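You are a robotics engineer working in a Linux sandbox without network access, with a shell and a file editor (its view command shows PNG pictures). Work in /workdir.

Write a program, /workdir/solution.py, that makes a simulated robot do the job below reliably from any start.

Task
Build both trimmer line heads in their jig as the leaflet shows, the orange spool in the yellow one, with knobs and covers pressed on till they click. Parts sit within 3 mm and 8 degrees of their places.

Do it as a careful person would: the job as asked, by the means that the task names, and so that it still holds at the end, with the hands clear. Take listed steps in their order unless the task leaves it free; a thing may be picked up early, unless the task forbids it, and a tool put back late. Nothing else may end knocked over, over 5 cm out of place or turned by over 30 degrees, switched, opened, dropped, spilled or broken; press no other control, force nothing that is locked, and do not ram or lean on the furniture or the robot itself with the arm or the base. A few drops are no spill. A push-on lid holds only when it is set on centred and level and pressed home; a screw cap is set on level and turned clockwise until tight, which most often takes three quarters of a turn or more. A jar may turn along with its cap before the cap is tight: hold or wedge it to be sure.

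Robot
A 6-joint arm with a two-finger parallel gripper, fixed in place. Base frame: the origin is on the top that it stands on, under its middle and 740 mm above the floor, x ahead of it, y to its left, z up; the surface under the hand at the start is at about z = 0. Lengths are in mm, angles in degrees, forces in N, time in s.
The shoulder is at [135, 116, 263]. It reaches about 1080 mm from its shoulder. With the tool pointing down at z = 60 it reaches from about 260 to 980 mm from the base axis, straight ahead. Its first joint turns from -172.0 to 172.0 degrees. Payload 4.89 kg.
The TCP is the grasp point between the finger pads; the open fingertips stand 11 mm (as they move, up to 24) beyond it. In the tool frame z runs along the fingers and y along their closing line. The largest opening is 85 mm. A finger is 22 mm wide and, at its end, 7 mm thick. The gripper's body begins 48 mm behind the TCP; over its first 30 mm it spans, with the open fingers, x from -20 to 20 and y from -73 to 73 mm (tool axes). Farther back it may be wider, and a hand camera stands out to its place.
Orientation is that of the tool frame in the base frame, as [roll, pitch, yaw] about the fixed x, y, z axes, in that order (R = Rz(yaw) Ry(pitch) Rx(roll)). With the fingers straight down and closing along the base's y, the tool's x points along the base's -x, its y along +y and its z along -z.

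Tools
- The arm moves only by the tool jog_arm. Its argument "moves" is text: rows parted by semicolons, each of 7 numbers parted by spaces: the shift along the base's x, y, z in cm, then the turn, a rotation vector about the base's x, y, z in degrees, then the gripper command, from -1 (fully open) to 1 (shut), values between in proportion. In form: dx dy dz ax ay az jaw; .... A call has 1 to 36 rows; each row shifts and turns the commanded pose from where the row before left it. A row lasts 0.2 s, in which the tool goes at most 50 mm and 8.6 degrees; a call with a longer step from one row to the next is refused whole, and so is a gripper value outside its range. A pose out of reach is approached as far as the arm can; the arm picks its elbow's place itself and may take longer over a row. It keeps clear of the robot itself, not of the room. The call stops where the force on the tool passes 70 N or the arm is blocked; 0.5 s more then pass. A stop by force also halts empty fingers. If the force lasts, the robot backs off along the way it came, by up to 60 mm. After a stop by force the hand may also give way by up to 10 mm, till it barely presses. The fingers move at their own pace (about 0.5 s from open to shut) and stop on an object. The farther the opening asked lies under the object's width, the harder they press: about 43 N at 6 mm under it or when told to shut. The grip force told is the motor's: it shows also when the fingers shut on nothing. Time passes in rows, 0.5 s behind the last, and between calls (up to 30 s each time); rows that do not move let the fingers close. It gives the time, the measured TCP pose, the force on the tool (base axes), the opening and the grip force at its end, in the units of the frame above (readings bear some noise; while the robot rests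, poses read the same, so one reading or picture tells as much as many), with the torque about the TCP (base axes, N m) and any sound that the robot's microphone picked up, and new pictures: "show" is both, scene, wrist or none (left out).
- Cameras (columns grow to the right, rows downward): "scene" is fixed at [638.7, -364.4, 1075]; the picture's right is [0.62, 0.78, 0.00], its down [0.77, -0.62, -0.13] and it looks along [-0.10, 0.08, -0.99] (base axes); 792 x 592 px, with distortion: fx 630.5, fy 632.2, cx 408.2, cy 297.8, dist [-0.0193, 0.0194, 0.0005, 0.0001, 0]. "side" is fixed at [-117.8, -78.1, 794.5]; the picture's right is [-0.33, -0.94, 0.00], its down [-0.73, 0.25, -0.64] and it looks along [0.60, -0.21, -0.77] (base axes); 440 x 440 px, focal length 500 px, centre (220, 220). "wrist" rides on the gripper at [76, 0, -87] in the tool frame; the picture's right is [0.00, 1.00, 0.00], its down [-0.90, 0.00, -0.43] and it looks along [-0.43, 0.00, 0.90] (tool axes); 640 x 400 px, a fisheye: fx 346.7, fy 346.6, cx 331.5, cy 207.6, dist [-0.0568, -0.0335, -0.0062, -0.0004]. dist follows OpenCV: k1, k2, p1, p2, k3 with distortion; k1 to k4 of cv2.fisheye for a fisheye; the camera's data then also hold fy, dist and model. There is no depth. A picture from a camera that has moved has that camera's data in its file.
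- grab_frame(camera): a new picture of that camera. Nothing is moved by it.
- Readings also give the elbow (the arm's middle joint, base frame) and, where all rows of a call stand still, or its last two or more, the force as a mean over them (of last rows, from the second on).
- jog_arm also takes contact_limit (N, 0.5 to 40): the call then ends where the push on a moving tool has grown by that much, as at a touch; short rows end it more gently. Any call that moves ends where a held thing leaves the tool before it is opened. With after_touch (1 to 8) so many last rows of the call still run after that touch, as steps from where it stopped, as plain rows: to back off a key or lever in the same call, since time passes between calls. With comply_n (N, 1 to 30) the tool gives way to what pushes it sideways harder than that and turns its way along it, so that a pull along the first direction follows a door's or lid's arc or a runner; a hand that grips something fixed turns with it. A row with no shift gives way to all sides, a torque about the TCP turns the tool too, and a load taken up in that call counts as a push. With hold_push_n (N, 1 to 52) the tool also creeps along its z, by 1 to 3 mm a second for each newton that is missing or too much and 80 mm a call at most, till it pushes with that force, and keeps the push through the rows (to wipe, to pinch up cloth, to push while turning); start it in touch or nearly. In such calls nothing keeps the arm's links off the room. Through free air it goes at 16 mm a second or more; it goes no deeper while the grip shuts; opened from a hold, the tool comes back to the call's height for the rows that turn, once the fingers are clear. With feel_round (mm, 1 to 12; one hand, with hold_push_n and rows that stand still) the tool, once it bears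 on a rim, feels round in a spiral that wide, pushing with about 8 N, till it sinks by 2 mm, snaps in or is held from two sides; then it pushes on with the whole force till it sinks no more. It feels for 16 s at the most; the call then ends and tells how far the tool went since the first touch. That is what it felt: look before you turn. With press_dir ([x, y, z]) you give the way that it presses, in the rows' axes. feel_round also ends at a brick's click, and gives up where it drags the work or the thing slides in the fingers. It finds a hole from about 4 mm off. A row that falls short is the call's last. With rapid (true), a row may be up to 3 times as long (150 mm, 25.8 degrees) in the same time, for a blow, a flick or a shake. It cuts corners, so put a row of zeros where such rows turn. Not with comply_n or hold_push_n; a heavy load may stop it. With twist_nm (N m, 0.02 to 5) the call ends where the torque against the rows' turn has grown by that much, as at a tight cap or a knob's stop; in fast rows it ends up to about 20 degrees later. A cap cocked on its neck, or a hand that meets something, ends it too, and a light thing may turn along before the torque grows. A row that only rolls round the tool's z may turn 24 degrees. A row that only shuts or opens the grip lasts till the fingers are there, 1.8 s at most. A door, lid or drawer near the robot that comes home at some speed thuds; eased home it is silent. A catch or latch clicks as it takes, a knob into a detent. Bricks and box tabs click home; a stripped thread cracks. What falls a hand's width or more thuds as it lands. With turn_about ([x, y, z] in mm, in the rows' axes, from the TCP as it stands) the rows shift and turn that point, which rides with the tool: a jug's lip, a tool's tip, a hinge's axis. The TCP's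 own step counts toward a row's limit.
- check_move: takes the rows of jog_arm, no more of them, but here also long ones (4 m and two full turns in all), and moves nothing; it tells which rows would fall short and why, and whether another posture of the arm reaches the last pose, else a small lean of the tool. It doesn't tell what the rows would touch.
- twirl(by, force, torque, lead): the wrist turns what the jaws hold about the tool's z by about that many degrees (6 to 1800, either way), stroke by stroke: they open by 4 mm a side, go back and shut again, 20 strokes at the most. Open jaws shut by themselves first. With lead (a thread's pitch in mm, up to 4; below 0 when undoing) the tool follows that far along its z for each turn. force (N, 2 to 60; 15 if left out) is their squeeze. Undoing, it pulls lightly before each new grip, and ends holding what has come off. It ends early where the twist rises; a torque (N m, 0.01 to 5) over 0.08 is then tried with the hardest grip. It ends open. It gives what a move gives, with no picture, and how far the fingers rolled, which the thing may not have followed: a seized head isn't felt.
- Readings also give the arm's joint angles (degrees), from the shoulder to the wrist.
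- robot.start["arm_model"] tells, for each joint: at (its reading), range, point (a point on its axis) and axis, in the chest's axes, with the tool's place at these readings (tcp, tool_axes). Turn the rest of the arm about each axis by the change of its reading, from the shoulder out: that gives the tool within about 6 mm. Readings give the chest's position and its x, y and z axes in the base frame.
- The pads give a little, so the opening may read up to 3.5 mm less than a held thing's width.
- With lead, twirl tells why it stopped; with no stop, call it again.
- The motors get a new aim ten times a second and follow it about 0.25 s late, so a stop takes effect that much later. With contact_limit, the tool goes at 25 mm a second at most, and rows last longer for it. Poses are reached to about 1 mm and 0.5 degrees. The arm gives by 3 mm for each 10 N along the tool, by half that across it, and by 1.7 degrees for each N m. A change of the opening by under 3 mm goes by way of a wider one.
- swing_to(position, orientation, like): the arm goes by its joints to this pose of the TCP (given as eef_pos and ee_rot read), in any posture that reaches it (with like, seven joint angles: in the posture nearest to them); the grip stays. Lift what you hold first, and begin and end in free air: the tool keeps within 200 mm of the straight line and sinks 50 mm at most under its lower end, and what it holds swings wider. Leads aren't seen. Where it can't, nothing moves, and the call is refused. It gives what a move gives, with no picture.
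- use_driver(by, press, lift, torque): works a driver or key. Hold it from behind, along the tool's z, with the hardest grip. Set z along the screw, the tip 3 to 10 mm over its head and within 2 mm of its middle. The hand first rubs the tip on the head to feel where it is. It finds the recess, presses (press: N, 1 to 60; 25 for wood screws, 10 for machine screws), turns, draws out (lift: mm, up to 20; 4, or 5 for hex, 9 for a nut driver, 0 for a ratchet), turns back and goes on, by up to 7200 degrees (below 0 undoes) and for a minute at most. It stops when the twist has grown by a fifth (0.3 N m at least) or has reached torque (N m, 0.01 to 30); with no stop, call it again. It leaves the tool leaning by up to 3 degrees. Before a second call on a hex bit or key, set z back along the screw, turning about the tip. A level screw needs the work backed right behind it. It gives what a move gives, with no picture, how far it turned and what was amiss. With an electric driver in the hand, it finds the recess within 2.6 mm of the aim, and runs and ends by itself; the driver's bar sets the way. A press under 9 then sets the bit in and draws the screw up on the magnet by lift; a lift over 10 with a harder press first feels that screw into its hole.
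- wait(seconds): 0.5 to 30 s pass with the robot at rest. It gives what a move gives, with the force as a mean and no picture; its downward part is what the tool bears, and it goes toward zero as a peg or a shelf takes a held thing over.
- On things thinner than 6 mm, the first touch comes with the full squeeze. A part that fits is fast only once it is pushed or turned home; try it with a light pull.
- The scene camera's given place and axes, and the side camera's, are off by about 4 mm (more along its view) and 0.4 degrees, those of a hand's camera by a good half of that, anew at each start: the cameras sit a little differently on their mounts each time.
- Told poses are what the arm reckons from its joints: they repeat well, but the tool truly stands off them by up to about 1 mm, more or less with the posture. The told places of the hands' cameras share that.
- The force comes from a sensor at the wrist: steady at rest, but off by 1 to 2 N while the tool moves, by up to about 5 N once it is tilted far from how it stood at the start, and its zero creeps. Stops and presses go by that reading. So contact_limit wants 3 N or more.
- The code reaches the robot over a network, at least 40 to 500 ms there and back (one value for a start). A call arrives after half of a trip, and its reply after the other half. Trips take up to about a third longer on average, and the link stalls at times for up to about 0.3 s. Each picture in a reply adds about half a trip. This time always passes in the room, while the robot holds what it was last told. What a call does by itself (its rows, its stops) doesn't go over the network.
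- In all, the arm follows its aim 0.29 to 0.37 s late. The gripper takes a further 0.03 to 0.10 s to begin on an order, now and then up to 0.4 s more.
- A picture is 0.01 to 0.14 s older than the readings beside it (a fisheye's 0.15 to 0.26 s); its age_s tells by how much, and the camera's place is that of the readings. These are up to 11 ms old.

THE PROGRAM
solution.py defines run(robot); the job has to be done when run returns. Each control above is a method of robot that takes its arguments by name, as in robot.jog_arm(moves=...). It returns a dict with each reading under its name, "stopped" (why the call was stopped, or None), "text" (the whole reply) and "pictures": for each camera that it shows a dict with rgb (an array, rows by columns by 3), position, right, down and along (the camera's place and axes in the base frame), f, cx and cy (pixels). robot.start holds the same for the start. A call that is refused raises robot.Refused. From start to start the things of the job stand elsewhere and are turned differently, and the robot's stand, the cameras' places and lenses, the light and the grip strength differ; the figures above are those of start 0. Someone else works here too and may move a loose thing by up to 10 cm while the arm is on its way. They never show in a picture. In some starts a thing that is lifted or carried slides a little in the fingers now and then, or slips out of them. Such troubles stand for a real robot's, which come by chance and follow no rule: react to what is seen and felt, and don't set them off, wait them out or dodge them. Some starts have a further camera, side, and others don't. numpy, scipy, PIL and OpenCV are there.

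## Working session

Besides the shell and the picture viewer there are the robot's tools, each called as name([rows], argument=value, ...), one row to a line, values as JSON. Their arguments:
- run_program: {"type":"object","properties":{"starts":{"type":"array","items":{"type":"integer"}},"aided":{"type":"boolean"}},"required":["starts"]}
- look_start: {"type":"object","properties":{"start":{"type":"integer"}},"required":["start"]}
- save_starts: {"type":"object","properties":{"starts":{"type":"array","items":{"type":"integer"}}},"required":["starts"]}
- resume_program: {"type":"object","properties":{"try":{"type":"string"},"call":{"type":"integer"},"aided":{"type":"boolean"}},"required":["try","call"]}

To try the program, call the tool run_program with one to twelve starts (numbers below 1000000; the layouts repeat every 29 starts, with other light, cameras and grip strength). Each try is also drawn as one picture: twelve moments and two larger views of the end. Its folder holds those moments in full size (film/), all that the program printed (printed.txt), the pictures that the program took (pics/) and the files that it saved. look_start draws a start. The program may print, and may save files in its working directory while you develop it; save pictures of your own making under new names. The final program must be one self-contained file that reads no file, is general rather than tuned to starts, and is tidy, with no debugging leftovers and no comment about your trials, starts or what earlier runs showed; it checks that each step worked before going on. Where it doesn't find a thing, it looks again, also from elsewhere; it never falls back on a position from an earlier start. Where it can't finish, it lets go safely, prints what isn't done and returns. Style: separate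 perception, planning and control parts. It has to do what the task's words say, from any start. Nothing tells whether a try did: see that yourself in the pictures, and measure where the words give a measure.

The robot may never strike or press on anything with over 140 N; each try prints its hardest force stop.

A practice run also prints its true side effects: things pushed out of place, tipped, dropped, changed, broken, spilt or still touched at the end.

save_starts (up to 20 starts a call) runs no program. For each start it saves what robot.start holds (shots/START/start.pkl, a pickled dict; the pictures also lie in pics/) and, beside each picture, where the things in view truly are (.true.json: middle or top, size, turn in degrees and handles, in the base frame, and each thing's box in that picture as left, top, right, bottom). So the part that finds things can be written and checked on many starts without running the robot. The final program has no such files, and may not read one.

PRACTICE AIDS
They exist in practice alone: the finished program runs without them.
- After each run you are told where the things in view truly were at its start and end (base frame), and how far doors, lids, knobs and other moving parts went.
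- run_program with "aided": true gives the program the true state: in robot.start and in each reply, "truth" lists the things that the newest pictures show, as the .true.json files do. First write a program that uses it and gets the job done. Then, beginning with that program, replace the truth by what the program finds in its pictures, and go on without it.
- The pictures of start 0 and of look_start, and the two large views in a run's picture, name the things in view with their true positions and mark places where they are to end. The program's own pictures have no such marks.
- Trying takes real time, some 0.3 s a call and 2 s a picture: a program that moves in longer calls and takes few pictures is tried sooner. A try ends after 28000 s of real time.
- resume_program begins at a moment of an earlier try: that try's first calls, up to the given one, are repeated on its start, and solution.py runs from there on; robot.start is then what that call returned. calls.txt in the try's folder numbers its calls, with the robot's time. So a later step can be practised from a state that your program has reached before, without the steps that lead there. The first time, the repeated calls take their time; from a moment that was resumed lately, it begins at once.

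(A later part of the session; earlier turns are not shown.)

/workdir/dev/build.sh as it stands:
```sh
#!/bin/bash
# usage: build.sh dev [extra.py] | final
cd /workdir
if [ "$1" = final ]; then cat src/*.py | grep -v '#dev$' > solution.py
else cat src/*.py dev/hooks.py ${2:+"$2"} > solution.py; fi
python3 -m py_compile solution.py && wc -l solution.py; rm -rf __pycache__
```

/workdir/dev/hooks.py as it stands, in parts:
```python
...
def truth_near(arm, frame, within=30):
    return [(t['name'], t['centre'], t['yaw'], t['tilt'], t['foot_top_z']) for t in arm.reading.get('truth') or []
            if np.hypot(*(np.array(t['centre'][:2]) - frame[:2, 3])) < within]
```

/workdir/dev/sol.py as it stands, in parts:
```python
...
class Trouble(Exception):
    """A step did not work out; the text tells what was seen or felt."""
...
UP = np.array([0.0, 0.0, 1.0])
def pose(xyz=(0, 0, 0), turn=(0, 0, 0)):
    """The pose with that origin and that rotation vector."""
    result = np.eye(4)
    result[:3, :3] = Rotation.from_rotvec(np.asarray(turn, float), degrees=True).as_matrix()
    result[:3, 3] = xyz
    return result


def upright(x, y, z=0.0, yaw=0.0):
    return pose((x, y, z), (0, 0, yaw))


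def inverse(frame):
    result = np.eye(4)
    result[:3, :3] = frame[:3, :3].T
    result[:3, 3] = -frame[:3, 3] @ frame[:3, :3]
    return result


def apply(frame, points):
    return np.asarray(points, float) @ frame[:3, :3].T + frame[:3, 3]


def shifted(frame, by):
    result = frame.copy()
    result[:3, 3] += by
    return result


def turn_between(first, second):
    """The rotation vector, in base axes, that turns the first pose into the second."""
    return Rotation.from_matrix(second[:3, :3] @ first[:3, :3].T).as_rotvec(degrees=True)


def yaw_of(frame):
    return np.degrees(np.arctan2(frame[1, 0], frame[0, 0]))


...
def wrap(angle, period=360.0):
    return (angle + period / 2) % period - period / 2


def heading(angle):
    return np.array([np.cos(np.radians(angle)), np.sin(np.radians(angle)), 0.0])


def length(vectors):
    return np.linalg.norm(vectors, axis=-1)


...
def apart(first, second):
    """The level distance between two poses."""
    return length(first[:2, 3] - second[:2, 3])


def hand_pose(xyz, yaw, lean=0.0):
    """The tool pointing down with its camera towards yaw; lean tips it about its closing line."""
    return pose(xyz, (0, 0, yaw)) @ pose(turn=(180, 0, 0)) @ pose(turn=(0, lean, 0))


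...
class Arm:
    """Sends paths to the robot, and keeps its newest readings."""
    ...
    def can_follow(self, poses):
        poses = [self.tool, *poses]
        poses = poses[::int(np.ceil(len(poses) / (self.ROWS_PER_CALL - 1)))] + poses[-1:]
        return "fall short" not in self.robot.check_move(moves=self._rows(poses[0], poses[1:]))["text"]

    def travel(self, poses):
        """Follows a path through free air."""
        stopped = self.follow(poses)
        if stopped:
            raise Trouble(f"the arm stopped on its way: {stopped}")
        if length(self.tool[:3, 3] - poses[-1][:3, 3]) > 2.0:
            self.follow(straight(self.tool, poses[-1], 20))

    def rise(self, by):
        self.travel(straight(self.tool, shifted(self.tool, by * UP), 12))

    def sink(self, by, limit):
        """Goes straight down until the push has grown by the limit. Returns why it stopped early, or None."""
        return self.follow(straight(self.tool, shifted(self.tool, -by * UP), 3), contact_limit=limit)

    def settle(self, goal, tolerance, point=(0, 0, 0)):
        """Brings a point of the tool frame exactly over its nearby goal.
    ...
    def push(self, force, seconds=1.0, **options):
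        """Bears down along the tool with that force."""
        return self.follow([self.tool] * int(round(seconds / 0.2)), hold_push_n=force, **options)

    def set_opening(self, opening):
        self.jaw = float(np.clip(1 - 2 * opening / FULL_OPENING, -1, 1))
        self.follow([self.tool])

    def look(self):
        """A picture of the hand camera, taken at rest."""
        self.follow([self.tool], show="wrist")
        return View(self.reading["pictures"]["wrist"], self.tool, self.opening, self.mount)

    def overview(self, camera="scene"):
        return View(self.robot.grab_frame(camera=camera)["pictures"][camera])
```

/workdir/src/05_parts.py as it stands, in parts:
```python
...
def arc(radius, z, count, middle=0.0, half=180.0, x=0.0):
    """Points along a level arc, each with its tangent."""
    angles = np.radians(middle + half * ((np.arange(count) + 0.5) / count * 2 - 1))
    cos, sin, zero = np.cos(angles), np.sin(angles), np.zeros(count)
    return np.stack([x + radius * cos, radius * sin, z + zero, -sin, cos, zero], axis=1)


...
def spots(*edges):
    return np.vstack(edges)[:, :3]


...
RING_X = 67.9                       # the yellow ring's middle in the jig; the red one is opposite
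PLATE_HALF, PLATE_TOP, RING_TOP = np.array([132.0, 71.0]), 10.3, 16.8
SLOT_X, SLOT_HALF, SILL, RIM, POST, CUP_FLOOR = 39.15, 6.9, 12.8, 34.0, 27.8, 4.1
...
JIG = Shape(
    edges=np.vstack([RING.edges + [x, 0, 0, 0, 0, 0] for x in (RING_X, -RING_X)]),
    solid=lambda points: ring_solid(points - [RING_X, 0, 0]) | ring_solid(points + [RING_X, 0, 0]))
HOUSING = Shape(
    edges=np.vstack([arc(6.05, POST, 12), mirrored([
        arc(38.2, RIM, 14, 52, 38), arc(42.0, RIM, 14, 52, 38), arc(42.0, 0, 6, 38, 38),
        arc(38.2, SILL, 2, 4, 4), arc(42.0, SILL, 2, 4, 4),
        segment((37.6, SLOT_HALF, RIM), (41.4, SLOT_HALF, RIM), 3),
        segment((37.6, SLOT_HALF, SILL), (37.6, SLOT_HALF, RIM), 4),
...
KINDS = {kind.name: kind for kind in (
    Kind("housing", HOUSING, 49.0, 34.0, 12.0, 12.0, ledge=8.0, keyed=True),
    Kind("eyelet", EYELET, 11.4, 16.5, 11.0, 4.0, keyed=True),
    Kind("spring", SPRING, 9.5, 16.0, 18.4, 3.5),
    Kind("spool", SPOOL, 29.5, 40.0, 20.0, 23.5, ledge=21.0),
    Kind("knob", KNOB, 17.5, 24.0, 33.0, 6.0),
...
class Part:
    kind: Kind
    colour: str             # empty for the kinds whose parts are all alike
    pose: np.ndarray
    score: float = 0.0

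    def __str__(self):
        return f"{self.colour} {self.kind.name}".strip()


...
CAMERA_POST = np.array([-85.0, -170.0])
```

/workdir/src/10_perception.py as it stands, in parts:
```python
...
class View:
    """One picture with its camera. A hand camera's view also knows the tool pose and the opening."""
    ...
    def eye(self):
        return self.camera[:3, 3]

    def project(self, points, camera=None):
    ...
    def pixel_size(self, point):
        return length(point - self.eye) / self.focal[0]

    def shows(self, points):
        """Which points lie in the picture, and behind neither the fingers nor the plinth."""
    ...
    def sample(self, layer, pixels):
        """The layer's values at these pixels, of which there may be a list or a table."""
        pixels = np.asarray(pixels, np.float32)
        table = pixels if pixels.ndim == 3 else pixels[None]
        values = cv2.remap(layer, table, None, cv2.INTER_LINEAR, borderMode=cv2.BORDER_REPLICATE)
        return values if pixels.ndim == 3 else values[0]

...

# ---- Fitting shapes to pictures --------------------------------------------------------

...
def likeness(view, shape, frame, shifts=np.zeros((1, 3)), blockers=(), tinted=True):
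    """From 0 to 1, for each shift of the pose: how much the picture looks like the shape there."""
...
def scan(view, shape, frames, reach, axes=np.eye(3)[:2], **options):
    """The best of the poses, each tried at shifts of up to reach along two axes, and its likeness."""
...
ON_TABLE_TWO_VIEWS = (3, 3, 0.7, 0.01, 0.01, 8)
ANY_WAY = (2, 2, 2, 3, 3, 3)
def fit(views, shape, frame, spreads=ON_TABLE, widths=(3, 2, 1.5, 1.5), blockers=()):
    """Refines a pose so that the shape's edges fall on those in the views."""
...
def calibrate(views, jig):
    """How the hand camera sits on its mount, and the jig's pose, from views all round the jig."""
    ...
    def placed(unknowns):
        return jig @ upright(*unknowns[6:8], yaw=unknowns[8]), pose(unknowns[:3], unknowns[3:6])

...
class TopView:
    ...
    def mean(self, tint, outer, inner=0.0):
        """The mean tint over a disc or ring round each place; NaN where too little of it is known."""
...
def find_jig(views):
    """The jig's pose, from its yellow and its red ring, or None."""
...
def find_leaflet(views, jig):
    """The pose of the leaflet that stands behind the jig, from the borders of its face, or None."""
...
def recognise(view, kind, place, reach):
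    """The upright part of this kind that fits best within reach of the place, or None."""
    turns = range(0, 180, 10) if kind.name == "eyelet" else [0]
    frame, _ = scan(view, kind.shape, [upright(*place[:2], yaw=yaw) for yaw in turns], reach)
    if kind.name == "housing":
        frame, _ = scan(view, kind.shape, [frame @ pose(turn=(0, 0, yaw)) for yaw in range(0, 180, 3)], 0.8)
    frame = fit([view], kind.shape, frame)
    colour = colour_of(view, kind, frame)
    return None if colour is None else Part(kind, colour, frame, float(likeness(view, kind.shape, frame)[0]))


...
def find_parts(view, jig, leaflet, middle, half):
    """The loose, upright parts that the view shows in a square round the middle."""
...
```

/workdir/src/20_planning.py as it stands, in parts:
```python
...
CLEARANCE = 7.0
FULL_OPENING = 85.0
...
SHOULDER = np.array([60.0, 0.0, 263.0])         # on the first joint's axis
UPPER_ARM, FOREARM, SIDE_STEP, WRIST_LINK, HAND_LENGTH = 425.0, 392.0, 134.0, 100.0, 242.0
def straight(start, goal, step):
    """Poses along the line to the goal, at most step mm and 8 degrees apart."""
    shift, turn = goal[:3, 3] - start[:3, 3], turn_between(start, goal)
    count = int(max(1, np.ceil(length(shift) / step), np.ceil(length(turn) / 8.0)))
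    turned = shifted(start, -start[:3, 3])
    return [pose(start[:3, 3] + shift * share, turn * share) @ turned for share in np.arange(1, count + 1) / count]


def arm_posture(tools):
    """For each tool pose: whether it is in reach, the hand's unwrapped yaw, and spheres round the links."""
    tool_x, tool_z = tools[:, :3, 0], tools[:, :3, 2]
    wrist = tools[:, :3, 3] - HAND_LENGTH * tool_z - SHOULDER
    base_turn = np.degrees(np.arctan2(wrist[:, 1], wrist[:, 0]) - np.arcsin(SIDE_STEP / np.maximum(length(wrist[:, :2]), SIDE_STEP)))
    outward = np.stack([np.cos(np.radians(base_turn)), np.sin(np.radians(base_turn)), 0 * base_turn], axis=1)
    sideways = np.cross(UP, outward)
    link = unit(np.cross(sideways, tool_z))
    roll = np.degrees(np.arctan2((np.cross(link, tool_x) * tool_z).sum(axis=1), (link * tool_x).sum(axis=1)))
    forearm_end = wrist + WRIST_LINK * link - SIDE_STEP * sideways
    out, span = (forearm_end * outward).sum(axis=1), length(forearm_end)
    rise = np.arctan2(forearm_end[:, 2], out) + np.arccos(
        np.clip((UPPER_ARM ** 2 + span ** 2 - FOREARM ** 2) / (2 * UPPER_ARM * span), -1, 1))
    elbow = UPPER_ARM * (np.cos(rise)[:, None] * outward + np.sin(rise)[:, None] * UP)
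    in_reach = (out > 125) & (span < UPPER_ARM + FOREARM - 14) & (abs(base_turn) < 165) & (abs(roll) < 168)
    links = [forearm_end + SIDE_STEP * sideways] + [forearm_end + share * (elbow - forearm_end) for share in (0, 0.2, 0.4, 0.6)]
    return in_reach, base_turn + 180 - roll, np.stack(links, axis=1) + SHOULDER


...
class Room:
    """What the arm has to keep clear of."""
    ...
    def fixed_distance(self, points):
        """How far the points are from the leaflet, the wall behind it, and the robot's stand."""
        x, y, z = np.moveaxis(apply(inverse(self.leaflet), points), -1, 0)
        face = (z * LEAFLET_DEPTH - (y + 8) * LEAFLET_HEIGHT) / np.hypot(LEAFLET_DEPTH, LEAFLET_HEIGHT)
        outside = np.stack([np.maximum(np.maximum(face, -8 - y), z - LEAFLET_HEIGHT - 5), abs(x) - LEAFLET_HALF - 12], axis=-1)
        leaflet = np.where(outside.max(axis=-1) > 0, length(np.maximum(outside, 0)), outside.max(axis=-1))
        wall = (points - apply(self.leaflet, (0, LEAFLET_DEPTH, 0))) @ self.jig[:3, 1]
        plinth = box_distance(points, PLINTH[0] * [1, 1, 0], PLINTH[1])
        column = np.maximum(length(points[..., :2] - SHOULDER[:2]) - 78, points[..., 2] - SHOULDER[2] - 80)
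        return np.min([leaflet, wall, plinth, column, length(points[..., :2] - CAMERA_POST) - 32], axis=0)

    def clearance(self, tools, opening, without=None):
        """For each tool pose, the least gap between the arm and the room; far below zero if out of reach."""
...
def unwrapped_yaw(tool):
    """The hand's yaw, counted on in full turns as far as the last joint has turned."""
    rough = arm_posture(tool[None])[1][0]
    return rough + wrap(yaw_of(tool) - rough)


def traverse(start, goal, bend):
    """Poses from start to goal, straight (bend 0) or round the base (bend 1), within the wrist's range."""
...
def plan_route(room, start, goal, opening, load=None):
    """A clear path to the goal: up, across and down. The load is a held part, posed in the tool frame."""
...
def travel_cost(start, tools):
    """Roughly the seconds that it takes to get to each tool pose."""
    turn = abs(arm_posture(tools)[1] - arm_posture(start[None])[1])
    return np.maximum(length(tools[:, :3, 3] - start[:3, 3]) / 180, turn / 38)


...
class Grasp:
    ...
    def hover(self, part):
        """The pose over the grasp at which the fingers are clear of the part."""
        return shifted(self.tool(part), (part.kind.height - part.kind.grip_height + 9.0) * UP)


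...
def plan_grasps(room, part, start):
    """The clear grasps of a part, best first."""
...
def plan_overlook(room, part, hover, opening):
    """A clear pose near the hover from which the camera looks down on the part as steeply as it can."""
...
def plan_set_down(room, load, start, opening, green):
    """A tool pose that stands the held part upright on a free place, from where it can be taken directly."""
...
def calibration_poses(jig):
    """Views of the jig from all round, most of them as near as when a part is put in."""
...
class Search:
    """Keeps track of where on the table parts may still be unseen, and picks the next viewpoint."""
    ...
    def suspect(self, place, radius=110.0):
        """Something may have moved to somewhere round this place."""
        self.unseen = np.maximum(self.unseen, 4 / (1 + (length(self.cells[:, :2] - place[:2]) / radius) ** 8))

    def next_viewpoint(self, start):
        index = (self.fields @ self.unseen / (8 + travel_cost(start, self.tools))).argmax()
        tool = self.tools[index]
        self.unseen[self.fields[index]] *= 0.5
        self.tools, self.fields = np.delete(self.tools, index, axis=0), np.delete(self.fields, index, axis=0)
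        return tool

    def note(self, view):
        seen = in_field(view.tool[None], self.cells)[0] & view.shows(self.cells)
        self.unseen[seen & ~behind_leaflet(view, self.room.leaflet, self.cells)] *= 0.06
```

View /workdir/v/a.png

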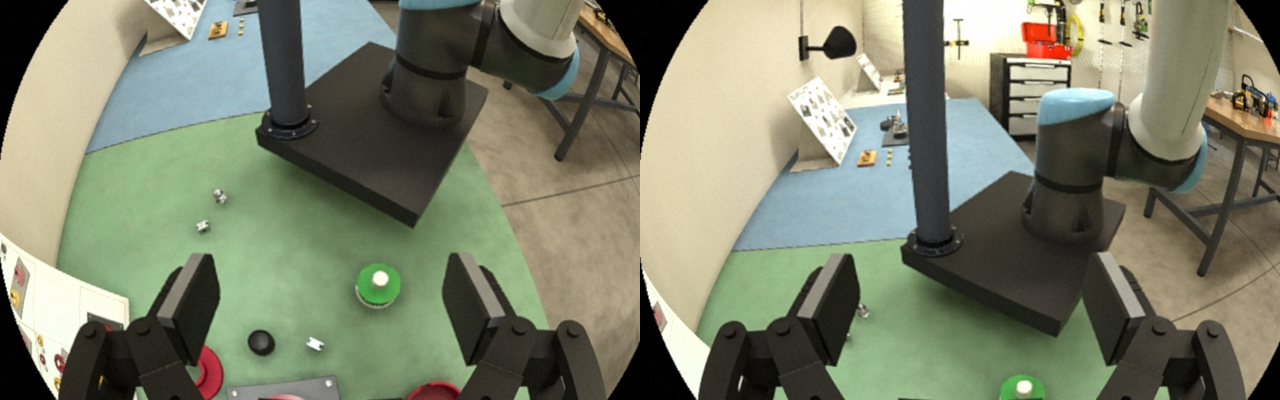

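```bash
cd /workdir; python3 - <<'EOF'
import re
p='src/20_planning.py'; s=open(p).read()
s=s.replace("""    links = [forearm_end + SIDE_STEP * sideways] + [forearm_end + share * (elbow - forearm_end) for share in (0, 0.2, 0.4, 0.6)]
""","""    links = [forearm_end + share * (elbow - forearm_end) for share in np.linspace(0, 1, 9)]
    links += [forearm_end + share * SIDE_STEP * sideways for share in (0.5, 1)]
""")
s=s.replace("length(points[..., :2] - CAMERA_POST) - 32], axis=0)","length(points[..., :2] - CAMERA_POST) - 25], axis=0)")
open(p,'w').write(s)
p='src/05_parts.py'; s=open(p).read()
s=s.replace("""    score: float = 0.0
""","""    score: float = 0.0      # how much it looked like its kind
    grain: float = 0.0      # the size of a pixel where it was seen
""")
open(p,'w').write(s)
p='src/10_perception.py'; s=open(p).read()
s=s.replace("""    return None if colour is None else Part(kind, colour, frame, float(likeness(view, kind.shape, frame)[0]))
""","""    if colour is None:
        return None
    return Part(kind, colour, frame, float(likeness(view, kind.shape, frame)[0]), view.pixel_size(frame[:3, 3]))
""")
open(p,'w').write(s)
EOF
cat > src/40_job.py <<'EOF'
# ======================================================================================
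# The job
# ======================================================================================

@dataclass(eq=False)
class Step:
    """One part of the leaflet's sequence, and where it goes in its housing's frame."""
    kind: Kind
    colour: str
    head: str           # the colour of the head that it belongs to
    x: float
    seat: float         # height of its foot when home
    mouth: float        # height at which its foot first can meet something
    play: float         # how closely it has to be centred
    clicks: bool = False

    def __str__(self):
        return f"{self.colour} {self.kind.name}".strip() + f" of the {self.head} head"


def leaflet_steps():
    heads, spools = ("yellow", "red"), ("orange", "green")
    return ([Step(KINDS["housing"], head, head, 0, 0.0, RING_TOP - PLATE_TOP, 0.2) for head in heads]
            + [Step(KINDS["eyelet"], "", head, x, SILL, RIM, 0.25) for head in heads for x in (SLOT_X, -SLOT_X)]
            + [Step(KINDS["spring"], "", head, 0, CUP_FLOOR, POST, 0.4) for head in heads]
            + [Step(KINDS["spool"], colour, head, 0, 7.7, POST, 0.3) for head, colour in zip(heads, spools)]
            + [Step(KINDS["knob"], "", head, 0, 28.0, 47.7, 0.3, clicks=True) for head in heads]
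            + [Step(KINDS["cover"], head, head, 0, 26.0, 56.0, 0.3, clicks=True) for head in heads])


class Builder:
    """Carries out the steps, checking each by sight and touch."""

    def __init__(self, robot):
        self.arm = Arm(robot)
        self.room = self.search = None
        self.load = None        # the held part, posed in the tool frame
        self.heads = {}         # the pose of each head's housing

    def go(self, goal, opening=None):
        arm = self.arm
        if opening is not None:
            arm.jaw = 1 - 2 * opening / FULL_OPENING
        arm.travel(plan_route(self.room, arm.tool, goal, max(arm.opening, opening or 0), self.load))

    # ---- Getting to know the table

    def find_furniture(self):
        """Finds the jig and the leaflet, looking from other places if need be."""
        arm = self.arm
        views = [View(picture, arm.tool if name == "wrist" else None, arm.opening)
                 for name, picture in arm.reading["pictures"].items()]
        for bearing in (-35, 0, -70, 35, None):
            jig = find_jig(views[-3:])
            leaflet = None if jig is None else find_leaflet(views, jig)
            if leaflet is not None:
                return Room(jig, leaflet)
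            if bearing is not None:
                arm.rise(max(1.0, 420 - arm.tool[2, 3]))
                arm.travel(traverse(arm.tool, hand_pose(SHOULDER + 430 * heading(bearing) + 160 * UP, bearing + 180), 1))
                views += [arm.look(), arm.overview()]
        raise Trouble("the jig and its leaflet were not found")

    def get_bearings(self):
        """Measures the jig and the hand camera's seat exactly, from views all round the jig."""
        arm = self.arm
        room = self.room = self.find_furniture()
        overlooks = [hand_pose(apply(room.jig, (0, 0, 170) - 30 * heading(yaw)), yaw_of(room.jig) + yaw) for yaw in range(0, 360, 45)]
        overlooks = np.array(overlooks)[room.clearance(overlooks, FULL_OPENING) > CLEARANCE]
        for tool in overlooks[np.argsort(travel_cost(arm.tool, overlooks))]:
            self.go(tool, FULL_OPENING)
            views = [arm.look()]
            jig = find_jig(views)
            if jig is not None:
                break
        else:
            raise Trouble("the hand camera did not find the jig")
        room.jig = jig
        poses = [tool for tool in calibration_poses(jig) if room.clearance([tool], FULL_OPENING)[0] > CLEARANCE]
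        poses.sort(key=unwrapped_yaw)
        for tool in poses[::1 if unwrapped_yaw(arm.tool) < np.mean([unwrapped_yaw(tool) for tool in poses]) else -1]:
            self.go(tool)
            views.append(arm.look())
        room.jig, arm.mount = calibrate(views, jig)
        note('jig', room.jig[:3, 3], yaw_of(room.jig), 'mount', arm.mount[:3, 3], turn_between(np.eye(4), arm.mount))  #dev
        _pickle.dump((room.jig, room.leaflet, arm.mount), open('room.pkl', 'wb'))  #dev
        self.search = Search(room)
        self.heads = {colour: room.jig @ upright(x, 0, PLATE_TOP) for colour, x in (("yellow", RING_X), ("red", -RING_X))}

    def take_stock(self, view):
        """Enters the parts that the view shows in the list of loose parts."""
        room = self.room
        for part in find_parts(view, room.jig, room.leaflet, view.eye, 1.2 * view.eye[2]):
            rivals = [old for old in room.loose if apart(old.pose, part.pose) < max(old.kind.radius, part.kind.radius) + 5]
            if all(part.grain < 1.2 * old.grain for old in rivals):
                room.loose = [old for old in room.loose if old not in rivals] + [part]
                note('  stock', part, part.pose[:2, 3], part.score, part.grain, truth_near(self.arm, part.pose))  #dev
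        self.search.note(view)

    def locate(self, step):
        """A loose part for the step; the table is searched until one is known."""
        for _ in range(24):
            parts = [part for part in self.room.loose if part.kind is step.kind and part.colour == step.colour]
            if parts:
                return min(parts, key=lambda part: apart(part.pose, self.heads[step.head]) - 600 * part.score)
            self.go(self.search.next_viewpoint(self.arm.tool), FULL_OPENING)
            self.take_stock(self.arm.look())
        raise Trouble("the part was not found")

    def forget(self, part, view):
        """The part is not where it was thought to be."""
        self.room.loose.remove(part)
        self.search.suspect(part.pose[:3, 3])
        self.take_stock(view)

    # ---- Taking a part

    def choose_grasp(self, part):
        for grasp in plan_grasps(self.room, part, self.arm.tool)[:8]:
            try:
                route = plan_route(self.room, self.arm.tool, grasp.hover(part), grasp.opening)
            except Trouble:
                continue
            if self.arm.can_follow(route + [grasp.tool(part)]):
                note('grasp', part, grasp)  #dev
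                return grasp
        raise Trouble(f"the {part} is out of the hand's reach")

    def take(self, part):
        """Looks at the part from above and from close by, then grips and lifts it. Returns the grasp."""
        arm, kind = self.arm, part.kind
        grasp = self.choose_grasp(part)
        self.go(plan_overlook(self.room, part, grasp.hover(part), grasp.opening), grasp.opening)
        above = arm.look()
        found = recognise(above, kind, part.pose[:3, 3], 12)
        note('above', found, found and (found.pose[:3, 3], yaw_of(found.pose), found.score), truth_near(arm, part.pose))  #dev
        if not found or found.colour != part.colour or found.score < 0.55:
            self.forget(part, above)
            raise Trouble(f"the {part} is not where it was seen")
        self.take_stock(above)
        self.room.loose = [old for old in self.room.loose if apart(old.pose, found.pose) > kind.radius + 5] + [found]
        part = found
        grasp = self.choose_grasp(part)
        self.go(grasp.hover(part), grasp.opening)
        near = arm.look()
        frame, score = scan(near, kind.shape, [part.pose], 2.0)
        note('near', frame[:3, 3], score, truth_near(arm, part.pose))  #dev
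        if score < 0.4:
            self.forget(part, near)
            raise Trouble(f"the {part} has moved")
        part.pose = fit([above, near], kind.shape, part.pose, ON_TABLE_TWO_VIEWS, widths=(4, 3, 2, 1.5, 1.5))
        note('two', part.pose[:3, 3], yaw_of(part.pose))  #dev
        arm.settle(grasp.hover(part), 0.6)
        stopped = arm.sink(arm.tool[2, 3] - grasp.tool(part)[2, 3], 5)
        if stopped:
            arm.rise(30)
            self.forget(part, arm.look())
            raise Trouble(f"the fingers met something on the way to the {part}")
        arm.set_opening(0)
        self.room.loose.remove(part)
        if abs(arm.opening - grasp.width) > 3:
            arm.set_opening(grasp.opening)
            arm.rise(30)
            self.search.suspect(part.pose[:3, 3])
            raise Trouble(f"the fingers did not close on the {part}")
        held = inverse(arm.tool) @ part.pose
        note('held', held[:3, 3], yaw_of(held))  #dev
        held[1, 3] = 0.0
        self.load = Part(kind, part.colour, held)
        self.check_load(arm.look())  #dev
        arm.rise(12)
        return grasp

    def check_load(self, view):
        """Measures how the held part sits in the hand."""
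        load, shape = self.load, self.load.kind.shape
        expected = view.tool @ load.pose
        frame, score = scan(view, shape, [expected], 1.0)
        frame = fit([view], shape, frame, (1, 1, 0.01, 0.01, 0.01, 3))
        free = fit([view], shape, frame, ANY_WAY)  #dev
        rel = lambda f: ((inverse(view.tool) @ f)[:3, 3] - load.pose[:3, 3], turn_between(load.pose, inverse(view.tool) @ f))  #dev
        note('load', load, score, 'flat', *rel(frame), 'free', *rel(free), 'at', frame[:3, 3], truth_near(self.arm, frame, 8))  #dev
        load.pose = inverse(view.tool) @ frame

    def set_down(self):
        """Stands the held part on a free place of the table."""
        arm, load = self.arm, self.load
        tool = plan_set_down(self.room, load, arm.tool, arm.opening, table_test(arm.overview()))
        self.go(shifted(tool, 8 * UP))
        arm.sink(20, 4)
        part = Part(load.kind, load.colour, upright(*(arm.tool @ load.pose)[:2, 3], yaw=yaw_of(arm.tool @ load.pose)), 1.0, 0.5)
        self.let_go()
        self.room.loose.append(part)

    def let_go(self):
        arm, kind = self.arm, self.load.kind
        self.load = None
        arm.set_opening(arm.opening + 8)
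        arm.rise(kind.height - kind.grip_height + 6)

    # ---- Putting a part in

    def seat_pose(self, step):
        return self.heads[step.head] @ upright(step.x, 0, step.seat)

    def tool_over(self, step, height, near):
        """The tool pose, turned about like near, that holds the part upright over its seat at that height."""
        seat, load = shifted(self.seat_pose(step), (height - step.seat) * UP), self.load
        turn = yaw_of(near @ load.pose) - yaw_of(seat)
        turn -= wrap(turn, 180) if step.kind.keyed else 0
        return seat @ pose(turn=(0, 0, turn)) @ inverse(load.pose)

    def put_in(self, step):
        arm, room = self.arm, self.room
        seat = self.seat_pose(step)
        yaws = (0, 180) if not step.kind.keyed else (yaw_of(arm.tool) - yaw_of(arm.tool @ self.load.pose) + np.array([0, 180]))
        tools = np.array([self.tool_over(step, step.mouth + 4, hand_pose(seat[:3, 3], yaw_of(seat) + yaw)) for yaw in yaws])
        self.go(tools[np.argmin(travel_cost(arm.tool, tools) + 100 * ~arm_posture(tools)[0])])
        for attempt in range(4):
            view = arm.look()
            self.check_load(view)
            blockers = [(step.kind.shape, view.tool @ self.load.pose)] + [(part.kind.shape, part.pose) for part in room.placed if part.kind.name != "housing"]  #dev
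            if step.kind.name == "housing": note('target', fit([view], JIG, room.jig, blockers=blockers)[:3, 3] - room.jig[:3, 3])  #dev
            else: note('target', fit([view], HOUSING, self.heads[step.head], blockers=blockers)[:3, 3] - self.heads[step.head][:3, 3])  #dev
            arm.settle(self.tool_over(step, step.mouth + 2, arm.tool), step.play, self.load.pose[:3, 3])
            arm.sink(step.mouth + 2 - step.seat + 2, 7)
            short = (arm.tool @ self.load.pose)[2, 3] - seat[2, 3]
            note('INSERT', step, attempt, 'short', short, 'off', (arm.tool @ self.load.pose)[:2, 3] - seat[:2, 3], truth_near(arm, seat, 8))  #dev
            if short < step.mouth - step.seat - 2.5:
                for force in ((12, 20, 30, 40) if step.clicks else (12,)):
                    arm.clicked = False
                    arm.push(force, 1.6)
                    note('  push', force, 'foot', (arm.tool @ self.load.pose)[2, 3] - self.heads[step.head][2, 3], arm.clicked)  #dev
                    if arm.clicked:
                        note(arm.reading['text'])  #dev
                        break
                short = (arm.tool @ self.load.pose)[2, 3] - seat[2, 3]
                if short < 1.5 or step.clicks:
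                    break
            arm.travel(straight(arm.tool, self.tool_over(step, step.mouth + 4, arm.tool), 8))
        else:
            raise Trouble("it does not go into its seat")
        part = Part(step.kind, step.colour, arm.tool @ self.load.pose)
        self.let_go()
        view = arm.look()
        blockers = [(other.kind.shape, other.pose) for other in room.placed]
        turn = wrap(yaw_of(part.pose) - yaw_of(seat), 180) if step.kind.keyed else 0.0
        part.pose = fit([view], step.kind.shape, (seat if not step.clicks else upright(*seat[:2, 3], part.pose[2, 3])) @ pose(turn=(0, 0, turn)), blockers=blockers)
        note('PLACED', step, (inverse(seat) @ part.pose)[:3, 3], yaw_of(inverse(seat) @ part.pose), likeness(view, step.kind.shape, part.pose, blockers=blockers), truth_near(arm, seat, 8))  #dev
        room.placed.append(part)
        if step.kind.name == "housing":
            self.heads[step.head] = part.pose

    def carry_out(self, step):
        for _ in range(8):
            try:
                note('=====', step)  #dev
                if not self.take(self.locate(step)).direct:
                    self.set_down()
                    continue
                self.put_in(step)
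                return
            except Trouble as trouble:
                note('TROUBLE', trouble)  #dev
                print(f"{step}: {trouble}")
                if self.load:
                    self.arm.look()  #dev
                    if self.arm.opening < 3:
                        self.search.suspect(self.arm.tool[:3, 3])
                        self.load = None
                    else:
                        self.set_down()
        raise Trouble("too many tries")


def run(robot):
    builder, steps = Builder(robot), leaflet_steps()
    try:
        builder.get_bearings()
        while steps:
            builder.carry_out(steps[0])
            steps.pop(0)
        builder.arm.rise(80)
    except Trouble as trouble:
        print(f"Stopped: {trouble}. Not done: {', '.join(map(str, steps))}.")
EOF
cat >> src/10_perception.py <<'EOF'
def table_test(view):
    """A test of whether the view shows bare table within a radius of each place."""
    def is_bare(places, radius):
        disc = np.vstack([spots(arc(share * radius, 0, 14)) for share in (0.15, 0.45, 0.75, 1.0)])
        points = places[:, None] + disc
        tints = view.sample(view.tints["table"], view.project(points))
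        return (tints.mean(axis=1) > 0.9) & view.shows(points).all(axis=1)
    return is_bare


EOF
dev/build.sh dev
```

```text
1369 solution.py
```

run_program(starts=[15,16,19,14], aided=true)

```text
start 15: the program ran to its end; ended at 537 s after 362 calls; force stops 0; side effects: none; picture: runs/011_start15/film.png
truly, at the start (base frame, mm): line eyelet middle [503.0, -106.0, 8.0], turned -163.0 degrees; line eyelet middle [848.0, -232.0, 8.0], turned 5.0 degrees; yellow housing middle [738.0, -203.0, 17.0], turned -117.0 degrees; coil spring middle [544.0, -374.0, 8.0], turned -72.0 degrees; orange line spool middle [709.0, -356.0, 20.0], turned 45.0 degrees; line eyelet middle [251.0, -313.0, 8.0], turned -134.0 degrees; line eyelet middle [299.0, -412.0, 8.0], turned -176.0 degrees; red housing middle [354.0, -112.0, 17.0], turned 119.0 degrees; coil spring middle [448.0, -110.0, 8.0], turned -78.0 degrees; green line spool middle [239.0, -486.0, 20.0], turned 150.0 degrees; bump knob middle [874.0, -279.0, 12.0], turned -176.0 degrees; yellow cover middle [596.0, -99.0, 10.0], turned 103.0 degrees; bump knob middle [211.0, -368.0, 12.0], turned -60.0 degrees; red cover middle [402.0, -391.0, 10.0], turned -96.0 degrees
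truly, at the end (base frame, mm): line eyelet middle [472.0, -250.0, 31.0], turned -179.0 degrees; line eyelet middle [393.0, -251.0, 31.0], turned 0.0 degrees; yellow housing middle [569.0, -250.0, 27.0], turned 0.0 degrees; coil spring middle [433.0, -251.0, 22.0], turned -135.0 degrees; orange line spool middle [568.0, -250.0, 38.0], turned 50.0 degrees; line eyelet middle [608.0, -250.0, 31.0], turned -180.0 degrees; line eyelet middle [530.0, -250.0, 31.0], turned 178.0 degrees; red housing middle [432.0, -250.0, 27.0], turned -180.0 degrees; coil spring middle [569.0, -251.0, 22.0], turned -170.0 degrees; green line spool middle [432.0, -251.0, 38.0], turned 72.0 degrees; bump knob middle [568.0, -250.0, 56.0], turned -170.0 degrees; yellow cover middle [569.0, -250.0, 49.0], turned 104.0 degrees; bump knob middle [432.0, -251.0, 56.0], turned -61.0 degrees; red cover middle [432.0, -250.0, 49.0], turned -125.0 degrees; line head leaflet middle [530.0, -559.0, 133.0], turned 179.0 degrees
green spool of the red head: the green spool has moved

start 16: the program ran to its end; ended at 241 s after 119 calls; force stops 0; side effects: none; picture: runs/011_start16/film.png
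truly, at the start (base frame, mm): line eyelet middle [855.0, -221.0, 8.0], turned -153.0 degrees; line eyelet middle [725.0, -324.0, 8.0], turned -48.0 degrees; yellow housing middle [766.0, -152.0, 17.0], turned -92.0 degrees; coil spring middle [781.0, -233.0, 8.0], turned -52.0 degrees; orange line spool middle [792.0, -305.0, 20.0], turned 116.0 degrees; line eyelet middle [247.0, -405.0, 8.0], turned 107.0 degrees; line eyelet middle [245.0, -486.0, 8.0], turned -3.0 degrees; red housing middle [362.0, -177.0, 17.0], turned -153.0 degrees; coil spring middle [348.0, -380.0, 8.0], turned -11.0 degrees; green line spool middle [589.0, -155.0, 20.0], turned 17.0 degrees; bump knob middle [752.0, -490.0, 12.0], turned 83.0 degrees; yellow cover middle [610.0, -446.0, 10.0], turned -124.0 degrees; bump knob middle [198.0, -361.0, 12.0], turned -15.0 degrees; red cover middle [426.0, -441.0, 10.0], turned 2.0 degrees; line head leaflet middle [518.0, -627.0, 133.0], turned -179.0 degrees
truly, at the end (base frame, mm): line eyelet middle [579.0, -300.0, 31.0], turned 179.0 degrees; line eyelet middle [658.0, -301.0, 31.0], turned 2.0 degrees; yellow housing middle [619.0, -300.0, 27.0], turned 180.0 degrees; coil spring middle [781.0, -233.0, 8.0], turned -52.0 degrees; orange line spool middle [792.0, -305.0, 20.0], turned 116.0 degrees; line eyelet middle [247.0, -405.0, 8.0], turned 107.0 degrees; line eyelet middle [245.0, -486.0, 8.0], turned -3.0 degrees; red housing middle [483.0, -300.0, 27.0], turned -180.0 degrees; coil spring middle [348.0, -380.0, 8.0], turned -11.0 degrees; green line spool middle [589.0, -155.0, 20.0], turned 17.0 degrees; bump knob middle [752.0, -490.0, 12.0], turned 83.0 degrees; yellow cover middle [610.0, -446.0, 10.0], turned -124.0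 degrees; bump knob middle [198.0, -361.0, 12.0], turned -15.0 degrees; red cover middle [426.0, -441.0, 10.0], turned 2.0 degrees; line head leaflet middle [518.0, -627.0, 133.0], turned -179.0 degrees
eyelet of the red head: the eyelet is out of the hand's reach
eyelet of the red head: the eyelet is out of the hand's reach
eyelet of the red head: the eyelet is out of the hand's reach
eyelet of the red head: the eyelet is out of the hand's reach
eyelet of the red head: the eyelet is out of the hand's reach
eyelet of the red head: the eyelet is out of the hand's reach
eyelet of the red head: the eyelet is out of the hand's reach
eyelet of the red head: the eyelet is out of the hand's reach
Stopped: too many tries. Not done: eyelet of the red head, eyelet of the red head, spring of the yellow head, spring of the red head, orange spool of the yellow head, green spool of the red head, knob of the yellow head, knob of the red head, yellow cover of the yellow head, red cover of the red head.

start 19: the program ran to its end; ended at 301 s after 167 calls; force stops 0; side effects: none; picture: runs/011_start19/film.png
truly, at the start (base frame, mm): line eyelet middle [568.0, -410.0, 8.0], turned 29.0 degrees; line eyelet middle [922.0, -279.0, 8.0], turned 60.0 degrees; yellow housing middle [808.0, -306.0, 17.0], turned -11.0 degrees; coil spring middle [720.0, -353.0, 8.0], turned 171.0 degrees; orange line spool middle [834.0, -444.0, 20.0], turned 47.0 degrees; line eyelet middle [332.0, -64.0, 8.0], turned 179.0 degrees; line eyelet middle [555.0, -193.0, 8.0], turned -113.0 degrees; red housing middle [616.0, -112.0, 17.0], turned 179.0 degrees; coil spring middle [280.0, -284.0, 8.0], turned -124.0 degrees; green line spool middle [282.0, -429.0, 20.0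], turned -167.0 degrees; bump knob middle [739.0, -465.0, 12.0], turned 21.0 degrees; yellow cover middle [645.0, -451.0, 10.0], turned -180.0 degrees; bump knob middle [515.0, -139.0, 12.0], turned -63.0 degrees; red cover middle [438.0, -421.0, 10.0], turned -69.0 degrees; line head leaflet middle [608.0, -606.0, 133.0], turned 180.0 degrees
truly, at the end (base frame, mm): line eyelet middle [578.0, -300.0, 31.0], turned 1.0 degrees; line eyelet middle [922.0, -279.0, 8.0], turned 60.0 degrees; yellow housing middle [618.0, -300.0, 27.0], turned 0.0 degrees; coil spring middle [720.0, -353.0, 8.0], turned 171.0 degrees; orange line spool middle [834.0, -444.0, 20.0], turned 47.0 degrees; line eyelet middle [522.0, -299.0, 31.0], turned -179.0 degrees; line eyelet middle [657.0, -300.0, 31.0], turned -180.0 degrees; red housing middle [482.0, -300.0, 27.0], turned -179.0 degrees; coil spring middle [280.0, -284.0, 8.0], turned -124.0 degrees; green line spool middle [282.0, -429.0, 20.0], turned -167.0 degrees; bump knob middle [739.0, -465.0, 12.0], turned 21.0 degrees; yellow cover middle [645.0, -451.0, 10.0], turned -180.0 degrees; bump knob middle [515.0, -139.0, 12.0], turned -63.0 degrees; red cover middle [438.0, -421.0, 10.0], turned -69.0 degrees; line head leaflet middle [608.0, -606.0, 133.0], turned 180.0 degrees
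eyelet of the red head: the eyelet is out of the hand's reach
eyelet of the red head: the eyelet is out of the hand's reach
eyelet of the red head: the eyelet is out of the hand's reach
eyelet of the red head: the eyelet is out of the hand's reach
eyelet of the red head: the eyelet is out of the hand's reach
eyelet of the red head: the eyelet is out of the hand's reach
eyelet of the red head: the eyelet is out of the hand's reach
eyelet of the red head: the eyelet is out of the hand's reach
Stopped: too many tries. Not done: eyelet of the red head, spring of the yellow head, spring of the red head, orange spool of the yellow head, green spool of the red head, knob of the yellow head, knob of the red head, yellow cover of the yellow head, red cover of the red head.

start 14: the program ran to its end; ended at 600 s after 352 calls; force stops 0; side effects: none; picture: runs/011_start14/film.png
truly, at the start (base frame, mm): line eyelet middle [550.0, -140.0, 8.0], turned -105.0 degrees; line eyelet middle [657.0, -203.0, 8.0], turned -6.0 degrees; yellow housing middle [774.0, -120.0, 17.0], turned -43.0 degrees; coil spring middle [724.0, -329.0, 8.0], turned -159.0 degrees; orange line spool middle [751.0, -256.0, 20.0], turned 28.0 degrees; line eyelet middle [345.0, -288.0, 8.0], turned -136.0 degrees; line eyelet middle [385.0, -331.0, 8.0], turned 70.0 degrees; red housing middle [383.0, -85.0, 17.0], turned 8.0 degrees; coil spring middle [240.0, -227.0, 8.0], turned 15.0 degrees; green line spool middle [187.0, -466.0, 20.0], turned -162.0 degrees; bump knob middle [833.0, -301.0, 12.0], turned -97.0 degrees; yellow cover middle [584.0, -418.0, 10.0], turned -86.0 degrees; bump knob middle [324.0, -546.0, 12.0], turned 10.0 degrees; red cover middle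 [435.0, -447.0, 10.0], turned 176.0 degrees; line head leaflet middle [603.0, -619.0, 133.0], turned 178.0 degrees
truly, at the end (base frame, mm): line eyelet middle [580.0, -301.0, 31.0], turned 179.0 degrees; line eyelet middle [658.0, -300.0, 31.0], turned 0.0 degrees; yellow housing middle [619.0, -300.0, 27.0], turned 0.0 degrees; coil spring middle [619.0, -300.0, 22.0], turned 171.0 degrees; orange line spool middle [618.0, -300.0, 38.0], turned 23.0 degrees; line eyelet middle [444.0, -300.0, 31.0], turned 180.0 degrees; line eyelet middle [522.0, -300.0, 31.0], turned -1.0 degrees; red housing middle [483.0, -300.0, 27.0], turned 0.0 degrees; coil spring middle [483.0, -301.0, 22.0], turned 105.0 degrees; green line spool middle [483.0, -301.0, 38.0], turned -78.0 degrees; bump knob middle [618.0, -300.0, 56.0], turned 167.0 degrees; yellow cover middle [619.0, -300.0, 49.0], turned -176.0 degrees; bump knob middle [483.0, -301.0, 56.0], turned -13.0 degrees; red cover middle [483.0, -300.0, 49.0], turned 131.0 degrees; line head leaflet middle [603.0, -619.0, 133.0], turned 178.0 degrees
```

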